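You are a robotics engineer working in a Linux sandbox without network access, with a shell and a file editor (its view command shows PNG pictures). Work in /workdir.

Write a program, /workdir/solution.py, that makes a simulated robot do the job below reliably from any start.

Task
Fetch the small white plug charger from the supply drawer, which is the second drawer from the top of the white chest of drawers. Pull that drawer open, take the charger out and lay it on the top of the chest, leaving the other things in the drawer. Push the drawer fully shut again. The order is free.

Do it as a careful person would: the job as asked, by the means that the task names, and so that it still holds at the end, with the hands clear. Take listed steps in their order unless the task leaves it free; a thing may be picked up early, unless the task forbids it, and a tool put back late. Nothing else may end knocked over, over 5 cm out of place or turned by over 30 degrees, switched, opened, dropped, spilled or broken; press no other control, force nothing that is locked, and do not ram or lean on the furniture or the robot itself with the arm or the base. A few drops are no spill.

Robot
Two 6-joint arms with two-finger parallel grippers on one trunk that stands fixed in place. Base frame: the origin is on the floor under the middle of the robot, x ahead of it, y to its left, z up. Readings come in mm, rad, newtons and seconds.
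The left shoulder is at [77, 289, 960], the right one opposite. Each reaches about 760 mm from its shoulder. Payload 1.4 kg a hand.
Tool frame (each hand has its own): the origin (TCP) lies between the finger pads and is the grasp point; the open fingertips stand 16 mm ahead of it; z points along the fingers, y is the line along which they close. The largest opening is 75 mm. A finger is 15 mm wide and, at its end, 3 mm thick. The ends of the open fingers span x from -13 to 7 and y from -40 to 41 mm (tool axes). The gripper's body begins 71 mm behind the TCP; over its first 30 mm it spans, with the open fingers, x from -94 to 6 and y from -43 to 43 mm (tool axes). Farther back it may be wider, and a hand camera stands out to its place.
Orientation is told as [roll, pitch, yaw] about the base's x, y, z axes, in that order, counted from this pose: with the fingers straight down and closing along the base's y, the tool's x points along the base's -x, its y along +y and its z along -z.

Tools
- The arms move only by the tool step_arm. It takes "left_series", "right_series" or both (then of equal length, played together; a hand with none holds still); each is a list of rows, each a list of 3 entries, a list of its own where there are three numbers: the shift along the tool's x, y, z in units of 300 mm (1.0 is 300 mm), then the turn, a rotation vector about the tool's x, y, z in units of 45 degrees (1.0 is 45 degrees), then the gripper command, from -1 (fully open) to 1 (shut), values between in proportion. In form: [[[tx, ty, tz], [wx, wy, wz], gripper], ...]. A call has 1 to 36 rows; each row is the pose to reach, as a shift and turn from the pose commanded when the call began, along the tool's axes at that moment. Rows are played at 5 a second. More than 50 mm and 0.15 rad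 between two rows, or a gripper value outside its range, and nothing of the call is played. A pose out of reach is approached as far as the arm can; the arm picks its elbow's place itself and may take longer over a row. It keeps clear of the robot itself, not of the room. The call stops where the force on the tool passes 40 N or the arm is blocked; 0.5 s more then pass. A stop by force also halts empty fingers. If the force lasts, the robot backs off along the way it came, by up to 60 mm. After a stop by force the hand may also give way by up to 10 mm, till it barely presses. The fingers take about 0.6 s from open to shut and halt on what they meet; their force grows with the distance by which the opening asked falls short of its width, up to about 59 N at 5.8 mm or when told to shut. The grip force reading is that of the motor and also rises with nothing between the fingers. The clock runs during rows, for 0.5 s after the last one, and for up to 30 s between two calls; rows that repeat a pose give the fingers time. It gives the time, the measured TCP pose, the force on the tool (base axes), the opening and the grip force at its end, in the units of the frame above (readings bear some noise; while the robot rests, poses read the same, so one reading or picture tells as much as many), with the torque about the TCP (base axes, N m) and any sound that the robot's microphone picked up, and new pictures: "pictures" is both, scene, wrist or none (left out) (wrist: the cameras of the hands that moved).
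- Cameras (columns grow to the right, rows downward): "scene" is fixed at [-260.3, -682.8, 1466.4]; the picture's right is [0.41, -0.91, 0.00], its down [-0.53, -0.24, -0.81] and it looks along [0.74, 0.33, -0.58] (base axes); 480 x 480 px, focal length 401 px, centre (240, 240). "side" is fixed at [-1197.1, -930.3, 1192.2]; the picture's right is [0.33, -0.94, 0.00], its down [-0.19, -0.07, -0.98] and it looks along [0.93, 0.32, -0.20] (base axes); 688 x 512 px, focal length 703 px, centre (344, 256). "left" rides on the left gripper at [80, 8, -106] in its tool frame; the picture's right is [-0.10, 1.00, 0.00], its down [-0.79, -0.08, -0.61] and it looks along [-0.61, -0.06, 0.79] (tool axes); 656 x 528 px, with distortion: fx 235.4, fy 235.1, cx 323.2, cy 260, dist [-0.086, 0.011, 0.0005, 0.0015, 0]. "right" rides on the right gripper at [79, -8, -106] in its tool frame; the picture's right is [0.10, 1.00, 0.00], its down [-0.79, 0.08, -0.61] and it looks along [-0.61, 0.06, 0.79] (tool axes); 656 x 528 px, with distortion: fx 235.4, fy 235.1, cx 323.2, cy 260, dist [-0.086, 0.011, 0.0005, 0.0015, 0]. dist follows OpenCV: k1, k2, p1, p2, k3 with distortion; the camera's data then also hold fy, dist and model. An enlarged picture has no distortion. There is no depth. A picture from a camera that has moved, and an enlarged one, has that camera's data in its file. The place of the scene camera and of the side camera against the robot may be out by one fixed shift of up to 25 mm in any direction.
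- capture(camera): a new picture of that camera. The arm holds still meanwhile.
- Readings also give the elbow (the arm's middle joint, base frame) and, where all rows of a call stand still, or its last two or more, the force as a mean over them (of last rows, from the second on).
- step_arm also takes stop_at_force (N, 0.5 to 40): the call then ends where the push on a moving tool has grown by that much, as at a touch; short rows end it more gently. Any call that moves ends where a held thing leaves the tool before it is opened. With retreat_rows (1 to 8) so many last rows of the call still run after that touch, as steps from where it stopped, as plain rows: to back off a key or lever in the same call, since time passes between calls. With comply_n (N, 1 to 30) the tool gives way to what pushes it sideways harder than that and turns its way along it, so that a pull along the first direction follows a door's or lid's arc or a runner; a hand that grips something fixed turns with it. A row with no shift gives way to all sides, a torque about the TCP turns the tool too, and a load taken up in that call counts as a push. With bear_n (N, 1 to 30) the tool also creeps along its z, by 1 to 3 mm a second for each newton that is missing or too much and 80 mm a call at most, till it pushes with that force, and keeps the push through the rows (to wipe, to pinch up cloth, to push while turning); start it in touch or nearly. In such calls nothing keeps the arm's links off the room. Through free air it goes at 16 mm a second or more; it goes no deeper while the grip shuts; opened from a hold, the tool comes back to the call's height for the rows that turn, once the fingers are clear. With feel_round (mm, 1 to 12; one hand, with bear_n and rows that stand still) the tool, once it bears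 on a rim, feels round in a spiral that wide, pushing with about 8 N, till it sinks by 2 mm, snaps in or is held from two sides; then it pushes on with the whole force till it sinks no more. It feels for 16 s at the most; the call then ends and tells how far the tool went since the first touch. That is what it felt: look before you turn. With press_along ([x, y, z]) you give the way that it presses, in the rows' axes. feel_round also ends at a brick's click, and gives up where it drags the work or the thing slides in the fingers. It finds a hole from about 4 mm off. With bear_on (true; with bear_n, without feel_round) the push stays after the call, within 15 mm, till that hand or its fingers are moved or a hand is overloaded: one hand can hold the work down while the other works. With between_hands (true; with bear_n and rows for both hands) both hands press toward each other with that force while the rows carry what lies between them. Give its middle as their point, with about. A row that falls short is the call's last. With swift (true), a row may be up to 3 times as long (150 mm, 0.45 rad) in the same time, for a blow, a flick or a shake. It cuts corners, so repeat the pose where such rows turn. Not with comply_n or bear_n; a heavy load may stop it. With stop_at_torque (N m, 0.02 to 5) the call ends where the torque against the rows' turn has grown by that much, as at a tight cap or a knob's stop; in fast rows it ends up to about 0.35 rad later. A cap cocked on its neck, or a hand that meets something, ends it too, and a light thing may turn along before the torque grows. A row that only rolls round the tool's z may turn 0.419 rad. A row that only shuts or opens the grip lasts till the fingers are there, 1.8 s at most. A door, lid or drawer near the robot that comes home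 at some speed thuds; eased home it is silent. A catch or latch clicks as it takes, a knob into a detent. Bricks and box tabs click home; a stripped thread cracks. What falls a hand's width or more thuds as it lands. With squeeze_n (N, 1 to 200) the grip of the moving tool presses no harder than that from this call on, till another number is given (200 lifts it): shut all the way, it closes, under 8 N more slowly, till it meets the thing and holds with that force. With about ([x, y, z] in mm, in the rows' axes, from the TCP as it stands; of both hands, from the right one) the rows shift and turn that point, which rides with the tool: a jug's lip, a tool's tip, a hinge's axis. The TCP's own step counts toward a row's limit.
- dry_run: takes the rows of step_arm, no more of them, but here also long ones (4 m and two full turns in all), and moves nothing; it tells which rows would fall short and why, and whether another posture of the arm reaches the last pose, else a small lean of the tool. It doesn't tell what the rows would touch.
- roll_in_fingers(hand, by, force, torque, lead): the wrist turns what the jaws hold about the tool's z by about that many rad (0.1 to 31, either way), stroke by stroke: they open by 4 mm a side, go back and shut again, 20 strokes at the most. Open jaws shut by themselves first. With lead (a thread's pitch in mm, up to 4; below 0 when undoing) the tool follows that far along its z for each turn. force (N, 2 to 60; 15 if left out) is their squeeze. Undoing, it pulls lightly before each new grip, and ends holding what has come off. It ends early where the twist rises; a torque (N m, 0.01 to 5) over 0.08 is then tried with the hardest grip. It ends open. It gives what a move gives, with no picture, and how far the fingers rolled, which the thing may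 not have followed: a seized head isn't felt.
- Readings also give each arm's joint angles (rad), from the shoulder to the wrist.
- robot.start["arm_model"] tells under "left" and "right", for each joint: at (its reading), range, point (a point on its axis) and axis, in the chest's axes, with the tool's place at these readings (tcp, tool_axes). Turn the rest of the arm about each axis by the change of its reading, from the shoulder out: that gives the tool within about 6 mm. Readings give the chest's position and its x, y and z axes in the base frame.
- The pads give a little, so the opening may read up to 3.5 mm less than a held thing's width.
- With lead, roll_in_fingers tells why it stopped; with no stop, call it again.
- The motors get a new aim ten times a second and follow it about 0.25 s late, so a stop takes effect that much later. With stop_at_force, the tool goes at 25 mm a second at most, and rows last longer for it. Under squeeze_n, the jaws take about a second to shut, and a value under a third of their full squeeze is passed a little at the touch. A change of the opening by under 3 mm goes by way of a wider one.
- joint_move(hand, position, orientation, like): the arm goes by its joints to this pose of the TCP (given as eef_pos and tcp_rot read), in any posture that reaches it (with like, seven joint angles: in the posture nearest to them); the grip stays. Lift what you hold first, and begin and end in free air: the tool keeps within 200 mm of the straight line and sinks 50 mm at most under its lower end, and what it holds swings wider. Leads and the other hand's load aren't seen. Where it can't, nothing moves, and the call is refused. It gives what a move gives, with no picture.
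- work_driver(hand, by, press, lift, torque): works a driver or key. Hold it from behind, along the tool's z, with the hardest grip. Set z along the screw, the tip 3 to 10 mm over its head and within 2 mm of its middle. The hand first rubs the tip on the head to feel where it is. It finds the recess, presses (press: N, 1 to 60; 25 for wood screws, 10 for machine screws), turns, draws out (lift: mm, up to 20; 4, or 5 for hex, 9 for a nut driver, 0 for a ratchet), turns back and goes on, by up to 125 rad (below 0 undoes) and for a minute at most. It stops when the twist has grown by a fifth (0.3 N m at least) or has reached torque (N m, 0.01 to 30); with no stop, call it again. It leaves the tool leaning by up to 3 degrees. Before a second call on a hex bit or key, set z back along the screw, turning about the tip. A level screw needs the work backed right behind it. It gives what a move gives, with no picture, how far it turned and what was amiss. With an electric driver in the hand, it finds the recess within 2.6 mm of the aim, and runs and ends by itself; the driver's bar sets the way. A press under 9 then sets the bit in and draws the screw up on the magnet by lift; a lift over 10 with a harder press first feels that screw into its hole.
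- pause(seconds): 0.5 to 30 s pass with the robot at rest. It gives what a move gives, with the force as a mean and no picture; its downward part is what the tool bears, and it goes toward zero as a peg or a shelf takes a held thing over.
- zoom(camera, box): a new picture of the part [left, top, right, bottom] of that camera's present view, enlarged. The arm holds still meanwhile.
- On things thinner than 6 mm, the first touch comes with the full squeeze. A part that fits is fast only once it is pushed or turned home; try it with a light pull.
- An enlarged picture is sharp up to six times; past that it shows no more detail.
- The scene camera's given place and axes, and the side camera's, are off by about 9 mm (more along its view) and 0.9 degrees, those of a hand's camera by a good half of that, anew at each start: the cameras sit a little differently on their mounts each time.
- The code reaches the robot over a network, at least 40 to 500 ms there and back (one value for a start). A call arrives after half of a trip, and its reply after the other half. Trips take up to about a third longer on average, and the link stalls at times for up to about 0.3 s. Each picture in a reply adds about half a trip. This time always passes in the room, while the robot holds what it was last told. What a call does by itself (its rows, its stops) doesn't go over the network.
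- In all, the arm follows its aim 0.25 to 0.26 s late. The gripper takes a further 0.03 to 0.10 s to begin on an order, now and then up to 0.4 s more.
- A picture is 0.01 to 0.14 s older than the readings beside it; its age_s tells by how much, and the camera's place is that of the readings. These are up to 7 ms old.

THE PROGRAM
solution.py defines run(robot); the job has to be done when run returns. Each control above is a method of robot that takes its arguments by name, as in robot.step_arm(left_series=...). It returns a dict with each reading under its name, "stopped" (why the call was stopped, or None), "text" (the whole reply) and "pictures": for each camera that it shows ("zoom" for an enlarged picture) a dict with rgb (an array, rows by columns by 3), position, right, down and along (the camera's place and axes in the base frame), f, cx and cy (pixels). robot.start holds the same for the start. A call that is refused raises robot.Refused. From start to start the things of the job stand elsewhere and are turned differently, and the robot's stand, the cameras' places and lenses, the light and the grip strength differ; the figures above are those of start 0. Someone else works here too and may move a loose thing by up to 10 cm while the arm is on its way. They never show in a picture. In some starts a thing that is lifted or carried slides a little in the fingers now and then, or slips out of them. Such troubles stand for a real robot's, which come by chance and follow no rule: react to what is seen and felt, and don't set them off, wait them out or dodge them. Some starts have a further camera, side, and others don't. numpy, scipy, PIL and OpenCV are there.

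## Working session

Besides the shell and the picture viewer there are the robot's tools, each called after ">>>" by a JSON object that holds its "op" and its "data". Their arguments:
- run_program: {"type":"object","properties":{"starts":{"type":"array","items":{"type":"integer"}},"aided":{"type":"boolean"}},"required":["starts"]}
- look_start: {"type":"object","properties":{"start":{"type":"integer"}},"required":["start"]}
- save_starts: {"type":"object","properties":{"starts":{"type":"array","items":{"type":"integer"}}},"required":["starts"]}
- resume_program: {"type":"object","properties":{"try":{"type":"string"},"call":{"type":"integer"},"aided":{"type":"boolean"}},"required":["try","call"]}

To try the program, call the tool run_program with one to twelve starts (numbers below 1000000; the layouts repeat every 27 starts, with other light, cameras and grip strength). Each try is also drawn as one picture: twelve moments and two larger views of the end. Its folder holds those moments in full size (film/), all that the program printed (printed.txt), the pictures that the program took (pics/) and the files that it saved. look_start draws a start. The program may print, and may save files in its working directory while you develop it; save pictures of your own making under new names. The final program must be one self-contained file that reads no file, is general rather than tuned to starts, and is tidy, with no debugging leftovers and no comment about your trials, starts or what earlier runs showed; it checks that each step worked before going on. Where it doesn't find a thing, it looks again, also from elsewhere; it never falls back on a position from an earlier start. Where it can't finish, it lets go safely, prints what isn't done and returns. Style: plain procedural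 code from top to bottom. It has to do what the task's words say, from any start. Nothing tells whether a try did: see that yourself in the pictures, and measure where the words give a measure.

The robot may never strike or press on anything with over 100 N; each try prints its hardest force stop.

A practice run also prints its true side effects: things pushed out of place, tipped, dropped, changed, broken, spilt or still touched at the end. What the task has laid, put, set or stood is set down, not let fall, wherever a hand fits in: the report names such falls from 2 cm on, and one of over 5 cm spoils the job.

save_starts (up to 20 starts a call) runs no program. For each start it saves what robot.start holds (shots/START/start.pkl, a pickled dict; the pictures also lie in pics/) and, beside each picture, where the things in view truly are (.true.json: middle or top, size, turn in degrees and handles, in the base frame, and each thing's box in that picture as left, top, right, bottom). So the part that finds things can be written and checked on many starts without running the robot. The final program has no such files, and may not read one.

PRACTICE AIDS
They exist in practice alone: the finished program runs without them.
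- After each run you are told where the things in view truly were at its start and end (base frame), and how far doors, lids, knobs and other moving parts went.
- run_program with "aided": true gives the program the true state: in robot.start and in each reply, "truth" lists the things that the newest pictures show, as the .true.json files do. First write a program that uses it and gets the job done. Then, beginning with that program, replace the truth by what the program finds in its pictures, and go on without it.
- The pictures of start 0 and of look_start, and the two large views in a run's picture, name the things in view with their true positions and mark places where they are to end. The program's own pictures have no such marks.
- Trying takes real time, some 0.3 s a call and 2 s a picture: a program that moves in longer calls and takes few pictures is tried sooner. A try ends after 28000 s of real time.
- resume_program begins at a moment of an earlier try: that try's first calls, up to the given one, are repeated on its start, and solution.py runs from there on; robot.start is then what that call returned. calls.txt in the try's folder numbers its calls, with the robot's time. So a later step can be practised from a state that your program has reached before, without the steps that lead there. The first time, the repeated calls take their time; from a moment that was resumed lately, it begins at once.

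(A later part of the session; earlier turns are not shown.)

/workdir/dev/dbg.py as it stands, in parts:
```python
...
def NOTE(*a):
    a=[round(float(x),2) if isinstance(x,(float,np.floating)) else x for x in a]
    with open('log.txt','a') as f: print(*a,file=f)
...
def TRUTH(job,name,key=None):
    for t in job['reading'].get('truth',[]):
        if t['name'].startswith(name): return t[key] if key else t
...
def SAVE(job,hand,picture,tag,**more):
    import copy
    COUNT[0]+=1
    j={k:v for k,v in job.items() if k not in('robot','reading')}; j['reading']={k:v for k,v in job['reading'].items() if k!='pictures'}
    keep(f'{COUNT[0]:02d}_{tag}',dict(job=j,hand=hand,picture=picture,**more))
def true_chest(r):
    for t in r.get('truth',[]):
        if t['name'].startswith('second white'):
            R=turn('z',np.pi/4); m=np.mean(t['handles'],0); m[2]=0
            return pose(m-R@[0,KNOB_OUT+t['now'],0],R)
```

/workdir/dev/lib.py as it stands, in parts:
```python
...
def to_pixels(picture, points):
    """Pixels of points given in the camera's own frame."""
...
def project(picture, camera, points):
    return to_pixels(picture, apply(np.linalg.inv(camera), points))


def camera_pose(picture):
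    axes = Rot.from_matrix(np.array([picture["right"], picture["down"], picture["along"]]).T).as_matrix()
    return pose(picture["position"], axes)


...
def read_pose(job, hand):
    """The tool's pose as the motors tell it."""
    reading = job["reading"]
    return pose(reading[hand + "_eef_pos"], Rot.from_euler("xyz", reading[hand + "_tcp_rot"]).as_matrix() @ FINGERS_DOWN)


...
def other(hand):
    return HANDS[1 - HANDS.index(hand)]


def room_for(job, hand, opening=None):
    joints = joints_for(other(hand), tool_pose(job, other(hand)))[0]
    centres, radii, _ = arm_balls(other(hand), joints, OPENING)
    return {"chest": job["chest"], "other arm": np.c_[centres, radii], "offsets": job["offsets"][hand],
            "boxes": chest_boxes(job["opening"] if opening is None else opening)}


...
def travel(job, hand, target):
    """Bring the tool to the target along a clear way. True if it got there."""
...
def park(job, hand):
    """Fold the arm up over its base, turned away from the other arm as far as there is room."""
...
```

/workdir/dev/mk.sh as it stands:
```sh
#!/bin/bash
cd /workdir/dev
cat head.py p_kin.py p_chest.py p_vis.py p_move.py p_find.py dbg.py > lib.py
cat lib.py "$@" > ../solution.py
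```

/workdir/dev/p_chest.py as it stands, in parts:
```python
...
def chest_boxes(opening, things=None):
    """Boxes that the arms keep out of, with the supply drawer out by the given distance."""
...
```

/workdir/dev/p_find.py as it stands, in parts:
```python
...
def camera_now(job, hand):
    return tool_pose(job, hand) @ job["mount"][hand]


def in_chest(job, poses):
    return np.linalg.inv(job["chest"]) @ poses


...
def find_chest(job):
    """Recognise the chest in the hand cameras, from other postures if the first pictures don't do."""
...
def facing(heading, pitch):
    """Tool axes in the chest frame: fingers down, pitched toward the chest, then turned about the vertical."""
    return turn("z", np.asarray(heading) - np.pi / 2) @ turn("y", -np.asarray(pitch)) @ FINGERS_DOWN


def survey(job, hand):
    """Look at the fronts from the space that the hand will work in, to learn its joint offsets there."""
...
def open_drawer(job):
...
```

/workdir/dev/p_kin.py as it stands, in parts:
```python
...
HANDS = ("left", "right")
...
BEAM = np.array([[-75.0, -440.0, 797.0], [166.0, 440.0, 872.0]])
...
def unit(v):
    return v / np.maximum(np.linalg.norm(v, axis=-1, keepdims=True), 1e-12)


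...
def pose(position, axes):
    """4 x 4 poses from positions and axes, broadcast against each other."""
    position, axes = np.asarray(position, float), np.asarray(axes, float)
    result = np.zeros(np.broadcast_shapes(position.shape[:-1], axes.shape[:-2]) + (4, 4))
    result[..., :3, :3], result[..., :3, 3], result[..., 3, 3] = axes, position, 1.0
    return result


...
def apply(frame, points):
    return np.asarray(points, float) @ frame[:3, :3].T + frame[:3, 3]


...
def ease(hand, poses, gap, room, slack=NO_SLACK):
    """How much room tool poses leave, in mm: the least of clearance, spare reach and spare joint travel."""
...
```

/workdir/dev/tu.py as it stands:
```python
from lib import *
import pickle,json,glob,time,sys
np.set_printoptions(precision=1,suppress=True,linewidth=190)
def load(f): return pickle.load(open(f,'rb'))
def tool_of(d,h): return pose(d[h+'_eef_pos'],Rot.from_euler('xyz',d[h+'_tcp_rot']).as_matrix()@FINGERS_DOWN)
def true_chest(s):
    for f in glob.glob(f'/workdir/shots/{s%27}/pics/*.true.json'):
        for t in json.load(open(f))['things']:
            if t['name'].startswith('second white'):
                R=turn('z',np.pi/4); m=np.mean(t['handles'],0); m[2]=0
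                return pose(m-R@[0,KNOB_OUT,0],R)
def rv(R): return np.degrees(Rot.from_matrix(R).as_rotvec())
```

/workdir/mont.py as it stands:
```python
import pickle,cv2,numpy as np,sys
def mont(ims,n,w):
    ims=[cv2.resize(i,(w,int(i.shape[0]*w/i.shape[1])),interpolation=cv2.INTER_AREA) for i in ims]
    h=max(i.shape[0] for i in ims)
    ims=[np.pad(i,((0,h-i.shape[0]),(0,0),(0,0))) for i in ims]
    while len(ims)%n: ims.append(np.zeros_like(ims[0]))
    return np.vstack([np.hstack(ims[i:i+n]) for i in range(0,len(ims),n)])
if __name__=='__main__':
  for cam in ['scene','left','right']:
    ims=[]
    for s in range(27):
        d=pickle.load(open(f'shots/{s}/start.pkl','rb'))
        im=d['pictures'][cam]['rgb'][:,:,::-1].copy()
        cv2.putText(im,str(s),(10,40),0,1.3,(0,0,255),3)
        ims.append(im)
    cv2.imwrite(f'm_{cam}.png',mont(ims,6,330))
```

```bash
cd /workdir/dev; cat > showp.py <<'E'
import sys,cv2,numpy as np,pickle,glob
sys.path.insert(0,'/workdir')
from mont import mont
n=int(sys.argv[1]);w=int(sys.argv[2]);ims=[]
for a in sys.argv[3:]:
    im=pickle.load(open(a,'rb'))['picture']['rgb'][:,:,::-1].copy() if a.endswith('pkl') else cv2.imread(a)
    cv2.putText(im,'/'.join(a.split('/')[-2:]),(5,20),0,0.6,(0,0,255),2); ims.append(im)
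cv2.imwrite('/workdir/dev/m.png',mont(ims,n,w))
E
python showp.py 2 656 ../runs/008_start*/*inside.pkl
```

```text
(no output)
```

View /workdir/dev/m.png

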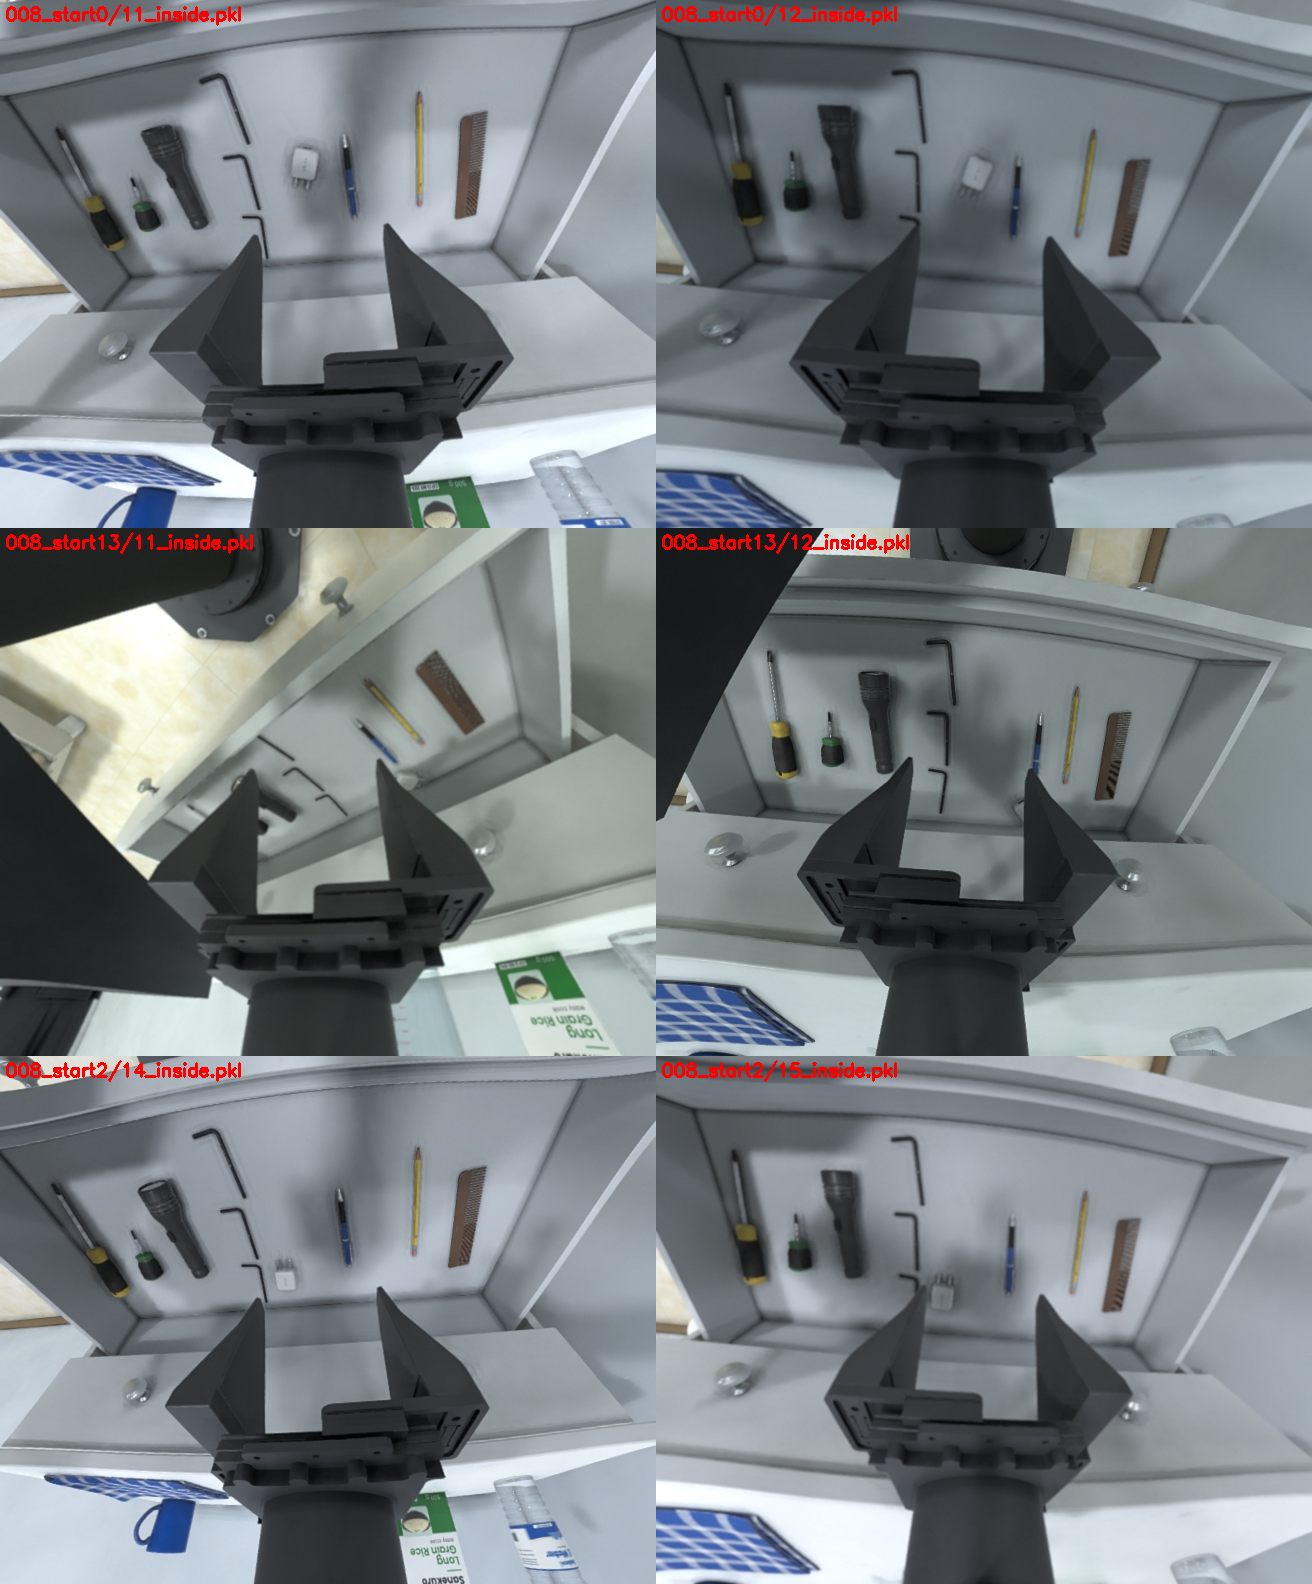

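```bash
cd /workdir/dev; cat > p_look.py <<'E'
# ---------------------------------------------------------------- choosing viewpoints


def clear_of_fingers(pixels):
    """Whether pixels of a hand camera lie in the part of its picture that the gripper leaves free."""
    across, down = np.abs(pixels[..., 0] - 323), pixels[..., 1]
    return (across < 305) & (down > 20) & (down < np.clip(130 + across * 0.9, 215, 400))


def in_sight(job, hand, cameras, points):
    """Which points (chest frame) each of the cameras sees, past the gripper, the furniture and the robot's beam."""
    local = (points - cameras[:, None, :3, 3]) @ cameras[:, :3, :3]
    seen = clear_of_fingers(to_pixels(job["lens"][hand], local)) & (local[..., 2] > 0.45 * np.linalg.norm(local, axis=-1))
    to_base = job["chest"]
    for frame, box in [(np.eye(4), box) for box in chest_boxes(job["opening"], [])[[0, 2, 3]]] + [(to_base, BEAM)]:
        eyes = apply(frame, cameras[:, None, :3, 3])
        rays = apply(frame, points) - eyes + 1e-6
        low, high = (box[0] - eyes) / rays, (box[1] - eyes) / rays
        enter, leave = np.minimum(low, high).max(-1), np.maximum(low, high).min(-1)
        seen &= ~((enter < leave) & (enter < 1) & (leave > 0))
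    return seen


def best_viewpoint(job, hand, points, weights):
    """The tool pose from which the hand's camera sees most of the weighted points, near and from above; and how well."""
    middle = np.average(points, 0, weights)
    x, y, z, heading, pitch = np.meshgrid(middle[0] + np.arange(-200, 201, 50), middle[1] + np.arange(-40, 300, 40),
                                          middle[2] + np.arange(90, 300, 45), np.arange(-0.9, 0.91, 0.3), np.arange(0, 0.9, 0.2))
    poses = pose(np.stack([x, y, z], -1), facing(heading, pitch)).reshape(-1, 4, 4)
    room = ease(hand, job["chest"] @ poses, job["gap"][hand], room_for(job, hand))
    poses, room = poses[room > 20], room[room > 20]
    if not len(poses):
        return None, 0.0
    cameras = poses @ job["mount"][hand]
    rays = cameras[:, None, :3, 3] - points
    quality = np.minimum(unit(rays)[..., 2] * np.sqrt(350 / np.linalg.norm(rays, axis=-1)), 1)
    merit = (in_sight(job, hand, cameras, points) * quality) @ weights / weights.sum() * (0.9 + np.minimum(room, 40) / 400)
    return job["chest"] @ poses[merit.argmax()], merit.max()
E
sed -i 's/p_find.py dbg.py/p_find.py p_look.py dbg.py/' mk.sh
cat >> dbg.py <<'E'
def new_job(robot):
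    job={'robot':robot,'reading':robot.start,'gap':{h:75. for h in HANDS},'opening':0.,'chest':None,'views':[],
         'offsets':{h:np.zeros(6) for h in HANDS},'mount shifts':{h:[] for h in HANDS}}
    job['mount']={h:np.linalg.inv(read_pose(job,h))@camera_pose(robot.start['pictures'][h]) for h in HANDS}
    job['lens']={h:{k:v for k,v in robot.start['pictures'][h].items() if k!='rgb'} for h in HANDS}
    return job
E
cat > e6.py <<'E'
def run(robot):
    job=new_job(robot)
    C=true_chest(robot.start)
    def rep(t):
        D=np.linalg.inv(C)@job['chest']; NOTE(t,'chest err',D[:3,3],np.degrees(np.arctan2(D[1,0],D[0,0])),len(job['views']),*[np.degrees(job['offsets'][h]) for h in HANDS])
    def snap(hand,tag):
        r=robot.capture(camera=hand); job['reading']['truth']=r.get('truth',[]); SAVE(job,hand,r['pictures'][hand],tag,C=C)
        t=TRUTH(job,'plug')
        if t: NOTE('charger',apply(np.linalg.inv(C),t['centre'])-[0,TRUTH(job,'second white','now') or 0,0],(t['yaw']-45+180)%360-180,t['tilt'],t['size'])
        return r['pictures'][hand],t
    find_chest(job); rep('first')
    for hand in ('right','left'):
        park(job,other(hand)); survey(job,hand); rep(hand); park(job,hand)
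    open_drawer(job); rep('open')
    x,y=np.meshgrid(np.linspace(-300,300,9),np.linspace(-340,-60,6))
    pts=np.c_[x.ravel(),y.ravel()+job['opening'],np.full(x.size,505.)]; w=np.exp(-(pts[:,0]/300)**2)
    views={h:best_viewpoint(job,h,pts,w) for h in HANDS}; NOTE('views',[v[1] for v in views.values()])
    hand=max(HANDS,key=lambda h:views[h][1])
    travel(job,hand,views[hand][0]); pic,t=snap(hand,'inside')
    if t:
        c=apply(np.linalg.inv(C),t['centre']); u,v=project(pic,in_chest(job,camera_now(job,hand)),c)
        r=robot.zoom(camera=hand,box=[int(max(u-66,0)),int(max(v-66,0)),int(min(u+66,656)),int(v+66)]); SAVE(job,hand,r['pictures']['zoom'],'zoom',C=C,full=pic)
        P,m=best_viewpoint(job,hand,c+np.array([[a,b,0] for a in(-40,40) for b in (-40,40)]),np.ones(4))
        if P is not None and travel(job,hand,P):
            pic,t=snap(hand,'close')
            if t:
                c=apply(np.linalg.inv(C),t['centre']); u,v=project(pic,in_chest(job,camera_now(job,hand)),c)
                r=robot.zoom(camera=hand,box=[int(max(u-80,0)),int(max(v-80,0)),int(min(u+80,656)),int(v+80)]); SAVE(job,hand,r['pictures']['zoom'],'zoom',C=C,full=pic)
    x,y=np.meshgrid(np.linspace(-150,300,7),np.linspace(-200,0,4))
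    pts=np.c_[x.ravel(),y.ravel(),np.full(x.size,825.)]
    P,m=best_viewpoint(job,hand,pts,np.ones(len(pts))); NOTE('top view',m)
    if P is not None and travel(job,hand,P): snap(hand,'top')
E
./mk.sh e6.py; cd ..; python - <<'E'
import sys; sys.path.insert(0,'dev')
from tu import *
d=load('runs/008_start13/12_inside.pkl'); job=d['job']
job['lens']={h:{k:v for k,v in d['picture'].items() if k!='rgb'} for h in HANDS}
x,y=np.meshgrid(np.linspace(-300,300,9),np.linspace(-340,-60,6))
pts=np.c_[x.ravel(),y.ravel()+job['opening'],np.full(x.size,505.)]; w=np.exp(-(pts[:,0]/300)**2)
for h in HANDS:
    t=time.time();P,m=best_viewpoint(job,h,pts,w); print(h,m,None if P is None else in_chest(job,P),time.time()-t)
print([t for t in job['reading']['truth'] if t['name'].startswith('plug')])
E
```

```text
left 0.5816665876279914 [[  0.    1.   -0.  200. ]
 [  0.9  -0.   -0.4 216.6]
 [ -0.4   0.   -0.9 775. ]
 [  0.    0.    0.    1. ]] 0.6190638542175293
right 0.6545289506711289 [[  0.3   1.   -0.1 100. ]
 [  0.9  -0.3  -0.2 136.6]
 [ -0.2   0.   -1.  775. ]
 [  0.    0.    0.    1. ]] 0.9413034915924072
[{'name': 'plug charger', 'centre': [500.0, -342.0, 505.0], 'size': [62.0, 36.0, 24.0], 'yaw': -5.0, 'tilt': 0, 'foot_top_z': [493.0, 517.0]}]
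```

>>> {"op": "run_program", "data": {"starts": [1,3,4,5,6,7,8,10], "aided": true}}

```text
start 1: the program ran to its end; ended at 120 s after 47 calls; force stops 0; side effects: none; picture: runs/009_start1/film.png
truly, at the start (base frame, mm): second white chest drawer middle [526.0, -385.0, 527.0], slid to 0.0 (shut 0.0, open 343.0); white chest top top [573.0, -432.0, 820.0], turned -135.0 degrees; measuring jug middle [551.0, -396.0, 892.0], turned -115.0 degrees; tea towel middle [327.0, -538.0, 823.0], its own corners [[465.0, -508.0, 821.0], [461.0, -502.0, 823.0], [456.0, -509.0, 824.0], [457.0, -513.0, 825.0]], 27% lying open; top white chest drawer middle [527.0, -385.0, 696.0], slid to 0.0 (shut 0.0, open 343.0)
truly, at the end (base frame, mm): second white chest drawer middle [287.0, -146.0, 527.0], slid to 338.2 (shut 0.0, open 343.0); plug charger middle [319.0, -101.0, 505.0], turned 84.0 degrees; white chest top top [573.0, -432.0, 820.0], turned -135.0 degrees; measuring jug middle [551.0, -396.0, 892.0], turned -115.0 degrees; tea towel middle [327.0, -538.0, 823.0], its own corners [[465.0, -508.0, 821.0], [461.0, -502.0, 823.0], [456.0, -509.0, 824.0], [457.0, -513.0, 825.0]], 27% lying open; top white chest drawer middle [527.0, -385.0, 696.0], slid to 0.0 (shut 0.0, open 343.0); long grain rice box middle [778.0, -340.0, 905.0], turned -130.0 degrees; lid middle [792.0, -156.0, 1030.0], turned -155.0 degrees; water bottle middle [792.0, -156.0, 926.0], turned -155.0 degrees
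truly, parts that move: second white chest drawer slides from 0 (shut) to 343 (open) mm: 0 at the start, 0 to 338.2 on the way, 338.2 at the end; top white chest drawer slides from 0 (shut) to 343 (open) mm: 0 at the start, 0 to 0 on the way, 0 at the end; third white chest drawer slides from 0 (shut) to 343 (open) mm: 0 at the start, 0 to 0 on the way, 0 at the end

start 3: the program ran to its end; ended at 86 s after 33 calls; force stops 0; side effects: none; picture: runs/009_start3/film.png
truly, at the start (base frame, mm): second white chest drawer middle [526.0, -314.0, 527.0], slid to 0.0 (shut 0.0, open 343.0); white chest top top [573.0, -361.0, 820.0], turned -135.0 degrees; measuring jug middle [551.0, -325.0, 892.0], turned -115.0 degrees; tea towel middle [327.0, -467.0, 823.0], its own corners [[465.0, -437.0, 821.0], [461.0, -431.0, 823.0], [456.0, -438.0, 824.0], [457.0, -442.0, 825.0]], 27% lying open; top white chest drawer middle [527.0, -315.0, 696.0], slid to 0.0 (shut 0.0, open 343.0)
truly, at the end (base frame, mm): second white chest drawer middle [284.0, -71.0, 527.0], slid to 343.0 (shut 0.0, open 343.0); plug charger middle [300.0, -34.0, 505.0], turned -117.0 degrees; white chest top top [573.0, -361.0, 820.0], turned -135.0 degrees; measuring jug middle [551.0, -325.0, 892.0], turned -115.0 degrees; tea towel middle [327.0, -467.0, 823.0], its own corners [[465.0, -437.0, 821.0], [461.0, -431.0, 823.0], [456.0, -438.0, 824.0], [457.0, -442.0, 825.0]], 27% lying open; top white chest drawer middle [527.0, -315.0, 696.0], slid to 0.0 (shut 0.0, open 343.0); long grain rice box middle [778.0, -269.0, 905.0], turned -130.0 degrees; mug middle [410.0, -665.0, 867.0], turned 175.0 degrees
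truly, parts that move: second white chest drawer slides from 0 (shut) to 343 (open) mm: 0 at the start, 0 to 343 on the way, 343 at the end; top white chest drawer slides from 0 (shut) to 343 (open) mm: 0 at the start, 0 to 0 on the way, 0 at the end; third white chest drawer slides from 0 (shut) to 343 (open) mm: 0 at the start, 0 to 0 on the way, 0 at the end

start 4: the program ran to its end; ended at 125 s after 48 calls; force stops 0; side effects: none; picture: runs/009_start4/film.png
truly, at the start (base frame, mm): second white chest drawer middle [561.0, -349.0, 527.0], slid to 0.0 (shut 0.0, open 343.0); measuring jug middle [587.0, -361.0, 892.0], turned -115.0 degrees; tea towel middle [362.0, -503.0, 823.0], its own corners [[501.0, -472.0, 821.0], [497.0, -467.0, 823.0], [491.0, -474.0, 824.0], [492.0, -477.0, 825.0]], 27% lying open; top white chest drawer middle [562.0, -350.0, 696.0], slid to 0.0 (shut 0.0, open 343.0)
truly, at the end (base frame, mm): second white chest drawer middle [319.0, -107.0, 527.0], slid to 343.0 (shut 0.0, open 343.0); plug charger middle [504.0, -93.0, 505.0], turned -37.0 degrees; white chest top top [609.0, -397.0, 820.0], turned -135.0 degrees; measuring jug middle [587.0, -361.0, 892.0], turned -115.0 degrees; tea towel middle [362.0, -503.0, 823.0], its own corners [[501.0, -472.0, 821.0], [497.0, -467.0, 823.0], [491.0, -474.0, 824.0], [492.0, -477.0, 825.0]], 27% lying open; top white chest drawer middle [562.0, -350.0, 696.0], slid to 0.0 (shut 0.0, open 343.0); long grain rice box middle [813.0, -304.0, 905.0], turned -130.0 degrees; mug middle [445.0, -700.0, 867.0], turned 175.0 degrees
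truly, parts that move: second white chest drawer slides from 0 (shut) to 343 (open) mm: 0 at the start, 0 to 343 on the way, 343 at the end; top white chest drawer slides from 0 (shut) to 343 (open) mm: 0 at the start, 0 to 0 on the way, 0 at the end; third white chest drawer slides from 0 (shut) to 343 (open) mm: 0 at the start, 0 to 0 on the way, 0 at the end

start 5: the program ran to its end; ended at 86 s after 32 calls; force stops 0; side effects: none; picture: runs/009_start5/film.png
truly, at the start (base frame, mm): second white chest drawer middle [526.0, -314.0, 527.0], slid to 0.0 (shut 0.0, open 343.0); white chest top top [573.0, -361.0, 820.0], turned -135.0 degrees; measuring jug middle [551.0, -325.0, 892.0], turned -115.0 degrees; tea towel middle [327.0, -467.0, 823.0], its own corners [[465.0, -437.0, 821.0], [461.0, -431.0, 823.0], [456.0, -438.0, 824.0], [457.0, -442.0, 825.0]], 27% lying open; top white chest drawer middle [527.0, -315.0, 696.0], slid to 0.0 (shut 0.0, open 343.0)
truly, at the end (base frame, mm): second white chest drawer middle [286.0, -74.0, 527.0], slid to 340.0 (shut 0.0, open 343.0); plug charger middle [324.0, -68.0, 505.0], turned 68.0 degrees; white chest top top [573.0, -361.0, 820.0], turned -135.0 degrees; measuring jug middle [551.0, -325.0, 892.0], turned -115.0 degrees; tea towel middle [327.0, -467.0, 823.0], its own corners [[465.0, -437.0, 821.0], [461.0, -431.0, 823.0], [456.0, -438.0, 824.0], [457.0, -442.0, 825.0]], 27% lying open; top white chest drawer middle [527.0, -315.0, 696.0], slid to 0.0 (shut 0.0, open 343.0); long grain rice box middle [778.0, -269.0, 905.0], turned -130.0 degrees; mug middle [410.0, -665.0, 867.0], turned 175.0 degrees
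truly, parts that move: second white chest drawer slides from 0 (shut) to 343 (open) mm: 0 at the start, 0 to 340 on the way, 340 at the end; top white chest drawer slides from 0 (shut) to 343 (open) mm: 0 at the start, 0 to 0 on the way, 0 at the end; third white chest drawer slides from 0 (shut) to 343 (open) mm: 0 at the start, 0 to 0 on the way, 0 at the end

start 6: the program ran to its end; ended at 80 s after 32 calls; force stops 0; side effects: none; picture: runs/009_start6/film.png
truly, at the start (base frame, mm): second white chest drawer middle [526.0, -314.0, 527.0], slid to 0.0 (shut 0.0, open 343.0); white chest top top [573.0, -361.0, 820.0], turned -135.0 degrees; measuring jug middle [551.0, -325.0, 892.0], turned -115.0 degrees; tea towel middle [327.0, -467.0, 823.0], its own corners [[465.0, -437.0, 821.0], [461.0, -431.0, 823.0], [456.0, -438.0, 824.0], [457.0, -442.0, 825.0]], 27% lying open; top white chest drawer middle [527.0, -315.0, 696.0], slid to 0.0 (shut 0.0, open 343.0)
truly, at the end (base frame, mm): second white chest drawer middle [284.0, -71.0, 527.0], slid to 343.0 (shut 0.0, open 343.0); plug charger middle [431.0, -185.0, 505.0], turned 110.0 degrees; white chest top top [573.0, -361.0, 820.0], turned -135.0 degrees; measuring jug middle [551.0, -325.0, 892.0], turned -115.0 degrees; tea towel middle [327.0, -467.0, 823.0], its own corners [[465.0, -437.0, 821.0], [461.0, -431.0, 823.0], [456.0, -438.0, 824.0], [457.0, -442.0, 825.0]], 27% lying open; top white chest drawer middle [527.0, -315.0, 696.0], slid to 0.0 (shut 0.0, open 343.0); long grain rice box middle [778.0, -269.0, 905.0], turned -130.0 degrees; lid middle [792.0, -85.0, 1030.0], turned -155.0 degrees; water bottle middle [792.0, -85.0, 926.0], turned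 -155.0 degrees
truly, parts that move: second white chest drawer slides from 0 (shut) to 343 (open) mm: 0 at the start, 0 to 343 on the way, 343 at the end; top white chest drawer slides from 0 (shut) to 343 (open) mm: 0 at the start, 0 to 0 on the way, 0 at the end; third white chest drawer slides from 0 (shut) to 343 (open) mm: 0 at the start, 0 to 0 on the way, 0 at the end

start 7: the program ran to its end; ended at 81 s after 33 calls; force stops 0; side effects: none; picture: runs/009_start7/film.png
truly, at the start (base frame, mm): second white chest drawer middle [526.0, -314.0, 527.0], slid to 0.0 (shut 0.0, open 343.0); white chest top top [573.0, -361.0, 820.0], turned -135.0 degrees; measuring jug middle [551.0, -325.0, 892.0], turned -115.0 degrees; tea towel middle [327.0, -467.0, 823.0], its own corners [[465.0, -437.0, 821.0], [461.0, -431.0, 823.0], [456.0, -438.0, 824.0], [457.0, -442.0, 825.0]], 27% lying open; top white chest drawer middle [527.0, -315.0, 696.0], slid to 0.0 (shut 0.0, open 343.0)
truly, at the end (base frame, mm): second white chest drawer middle [285.0, -73.0, 527.0], slid to 341.0 (shut 0.0, open 343.0); plug charger middle [300.0, -110.0, 505.0], turned 34.0 degrees; white chest top top [573.0, -361.0, 820.0], turned -135.0 degrees; measuring jug middle [551.0, -325.0, 892.0], turned -115.0 degrees; tea towel middle [327.0, -467.0, 823.0], its own corners [[465.0, -437.0, 821.0], [461.0, -431.0, 823.0], [456.0, -438.0, 824.0], [457.0, -442.0, 825.0]], 27% lying open; top white chest drawer middle [527.0, -315.0, 696.0], slid to 0.0 (shut 0.0, open 343.0); long grain rice box middle [778.0, -269.0, 905.0], turned -130.0 degrees; lid middle [792.0, -85.0, 1030.0], turned -155.0 degrees; water bottle middle [792.0, -85.0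, 926.0], turned -155.0 degrees
truly, parts that move: second white chest drawer slides from 0 (shut) to 343 (open) mm: 0 at the start, 0 to 341 on the way, 341 at the end; top white chest drawer slides from 0 (shut) to 343 (open) mm: 0 at the start, 0 to 0 on the way, 0 at the end; third white chest drawer slides from 0 (shut) to 343 (open) mm: 0 at the start, 0 to 0 on the way, 0 at the end

start 8: the program ran to its end; ended at 113 s after 45 calls; force stops 0; side effects: none; picture: runs/009_start8/film.png
truly, at the start (base frame, mm): second white chest drawer middle [561.0, -349.0, 527.0], slid to 0.0 (shut 0.0, open 343.0); white chest top top [609.0, -397.0, 820.0], turned -135.0 degrees; measuring jug middle [587.0, -361.0, 892.0], turned -115.0 degrees; tea towel middle [362.0, -503.0, 823.0], its own corners [[501.0, -472.0, 821.0], [497.0, -467.0, 823.0], [491.0, -474.0, 824.0], [492.0, -477.0, 825.0]], 27% lying open
truly, at the end (base frame, mm): second white chest drawer middle [323.0, -111.0, 527.0], slid to 336.9 (shut 0.0, open 343.0); plug charger middle [354.0, -173.0, 505.0], turned 145.0 degrees; white chest top top [609.0, -397.0, 820.0], turned -135.0 degrees; measuring jug middle [587.0, -361.0, 892.0], turned -115.0 degrees; tea towel middle [362.0, -503.0, 823.0], its own corners [[501.0, -472.0, 821.0], [497.0, -467.0, 823.0], [491.0, -474.0, 824.0], [492.0, -477.0, 825.0]], 27% lying open; top white chest drawer middle [562.0, -350.0, 696.0], slid to 0.0 (shut 0.0, open 343.0); long grain rice box middle [813.0, -304.0, 905.0], turned -130.0 degrees; lid middle [827.0, -120.0, 1030.0], turned -155.0 degrees; water bottle middle [827.0, -120.0, 926.0], turned -155.0 degrees
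truly, parts that move: second white chest drawer slides from 0 (shut) to 343 (open) mm: 0 at the start, 0 to 336.9 on the way, 336.9 at the end; top white chest drawer slides from 0 (shut) to 343 (open) mm: 0 at the start, 0 to 0 on the way, 0 at the end; third white chest drawer slides from 0 (shut) to 343 (open) mm: 0 at the start, 0 to 0 on the way, 0 at the end

start 10: the program ran to its end; ended at 79 s after 32 calls; force stops 0; side effects: none; picture: runs/009_start10/film.png
truly, at the start (base frame, mm): second white chest drawer middle [561.0, -279.0, 527.0], slid to 0.0 (shut 0.0, open 343.0); white chest top top [609.0, -326.0, 820.0], turned -135.0 degrees; measuring jug middle [587.0, -290.0, 892.0], turned -115.0 degrees; tea towel middle [362.0, -432.0, 823.0], its own corners [[501.0, -402.0, 821.0], [497.0, -396.0, 823.0], [491.0, -403.0, 824.0], [492.0, -407.0, 825.0]], 27% lying open; top white chest drawer middle [562.0, -279.0, 696.0], slid to 0.0 (shut 0.0, open 343.0)
truly, at the end (base frame, mm): second white chest drawer middle [326.0, -44.0, 527.0], slid to 332.5 (shut 0.0, open 343.0); plug charger middle [313.0, -40.0, 505.0], turned 108.0 degrees; white chest top top [609.0, -326.0, 820.0], turned -135.0 degrees; measuring jug middle [587.0, -290.0, 892.0], turned -115.0 degrees; tea towel middle [362.0, -432.0, 823.0], its own corners [[501.0, -402.0, 821.0], [497.0, -396.0, 823.0], [491.0, -403.0, 824.0], [492.0, -407.0, 825.0]], 27% lying open; top white chest drawer middle [562.0, -279.0, 696.0], slid to 0.0 (shut 0.0, open 343.0); long grain rice box middle [813.0, -234.0, 905.0], turned -130.0 degrees; mug middle [445.0, -629.0, 867.0], turned 175.0 degrees
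truly, parts that move: second white chest drawer slides from 0 (shut) to 343 (open) mm: 0 at the start, 0 to 332.5 on the way, 332.5 at the end; top white chest drawer slides from 0 (shut) to 343 (open) mm: 0 at the start, 0 to 0 on the way, 0 at the end; third white chest drawer slides from 0 (shut) to 343 (open) mm: 0 at the start, 0 to 0 on the way, 0 at the end
```

```bash
cd /workdir/runs; for s in 009_start*; do echo == $s; grep -E '^(open|knob|charger|views|top)' $s/log.txt | cut -c1-130 | uniq; done; cd ../dev;  python showp.py 4 400 ../runs/009_start*/*zoom.pkl
```

```text
== 009_start1
knob [7. 0. 0.] 1.03
opening 215.46 207.9
knob [-1.  0. -4.] 1.04
opening 343.0 338.2
open chest err [-12.9  -4.1   0. ] -0.64 7 [-0.3  0.2  1.  -1.9  0.8 -1.5] [-0.1 -0.3  0.7 -0.1  1.8 -2.8]
views [np.float64(0.6679231446824698), np.float64(0.6777535796492115)]
charger [  54.4 -137.4  505. ] 39.0 0 [62.0, 36.0, 24.0]
top view 0.69
charger [  54.4 -137.4  505. ] 39.0 0 [62.0, 36.0, 24.0]
== 009_start10
knob [-1.  0. -7.] 0.95
opening 339.68 332.5
open chest err [-8.4  9.   0. ] -0.05 6 [ 0.1  0.3  1.2  0.9 -0.6  1.7] [-0.5 -0.2  0.6  2.2 -0.6 -3.5]
views [np.float64(0.660766752553097), np.float64(0.7069782688341086)]
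charger [  -7.1 -133.8  505. ] 63.0 0 [62.0, 36.0, 24.0]
top view 0.66
charger [  -7.1 -133.8  505. ] 63.0 0 [62.0, 36.0, 24.0]
== 009_start3
knob [ 0.  0. -3.] 0.96
opening 343.0 343.0
open chest err [-7.2 -3.7  0. ] -0.31 7 [ 0.5  0.3  1.1 -2.1  1.6 -2. ] [-0.6 -0.3  0.6 -0.1  0.4  1.3]
views [np.float64(0.6781930859532348), np.float64(0.7112914009276418)]
charger [  38.2 -131.6  505. ] -162.0 0 [62.0, 36.0, 24.0]
top view 0.65
charger [  38.2 -131.6  505. ] -162.0 0 [62.0, 36.0, 24.0]
== 009_start4
knob [-1.  0.  0.] 1.04
opening 183.2 184.2
knob [-2.  0.  0.] 0.99
opening 343.0 343.0
open chest err [-7.5 -4.   0. ] -1.1 7 [-1.1  0.1  0.5 -2.7 -0.1  3.7] [0.1 0.2 0.5 0.2 3.5 2.4]
views [np.float64(0.6604522231614737), np.float64(0.6952450844318603)]
charger [ 140.7 -266.7  505. ] -82.0 0 [62.0, 36.0, 24.0]
top view 0.64
charger [ 140.7 -266.7  505. ] -82.0 0 [62.0, 36.0, 24.0]
== 009_start5
knob [ 3.  0. -2.] 0.97
opening 343.0 340.0
open chest err [ 4.7 -6.8  0. ] 0.43 6 [-0.2  0.2  0.5 -2.5 -2.1  1.6] [-0.2 -0.  -0.1 -1.2 -0.1  0.3]
views [np.float64(0.6710583794046601), np.float64(0.6965885380555611)]
charger [  31.1 -169.6  505. ] 23.0 0 [62.0, 36.0, 24.0]
top view 0.64
charger [  31.1 -169.6  505. ] 23.0 0 [62.0, 36.0, 24.0]
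== 009_start6
knob [-4.  0. -3.] 1.0
opening 343.0 343.0
open chest err [-4.1  8.7  0. ] 1.02 6 [-0.3  0.5  0.9  2.1 -2.8  0.1] [ 0.1  0.4  0.   1.8 -1.2 -3.2]
views [np.float64(0.6611766051871989), np.float64(0.6797795885121628)]
charger [  24. -331.  505.] 65.0 0 [62.0, 36.0, 24.0]
top view 0.68
charger [  24. -331.  505.] 65.0 0 [62.0, 36.0, 24.0]
== 009_start7
knob [-8.  0. -2.] 1.0
opening 343.0 341.0
open chest err [-8.2  8.   0. ] -0.14 6 [ 0.7  0.2  0.9  2.3  1.6 -0.2] [ 0.6 -0.5  0.9  0.4  0.8  0.9]
views [np.float64(0.6584661785440435), np.float64(0.7082886319632794)]
charger [ -15.6 -183.4  505. ] -11.0 0 [62.0, 36.0, 24.0]
top view 0.68
charger [ -15.6 -183.4  505. ] -11.0 0 [62.0, 36.0, 24.0]
== 009_start8
knob [ 4.  0. -1.] 1.03
opening 218.17 210.1
knob [-6.  0.  1.] 1.03
opening 343.0 336.9
open chest err [ 7.5 -1.5  0. ] 0.69 7 [ 0.1  0.3  0.7 -0.7 -1.3  1.3] [ 0.2 -0.8  1.8 -3.8 -0.3  3.4]
views [np.float64(0.6808731904672461), np.float64(0.7063258495463122)]
charger [ -21.9 -211.1  505. ] 100.0 0 [62.0, 36.0, 24.0]
top view 0.62
charger [ -21.9 -211.1  505. ] 100.0 0 [62.0, 36.0, 24.0]
```

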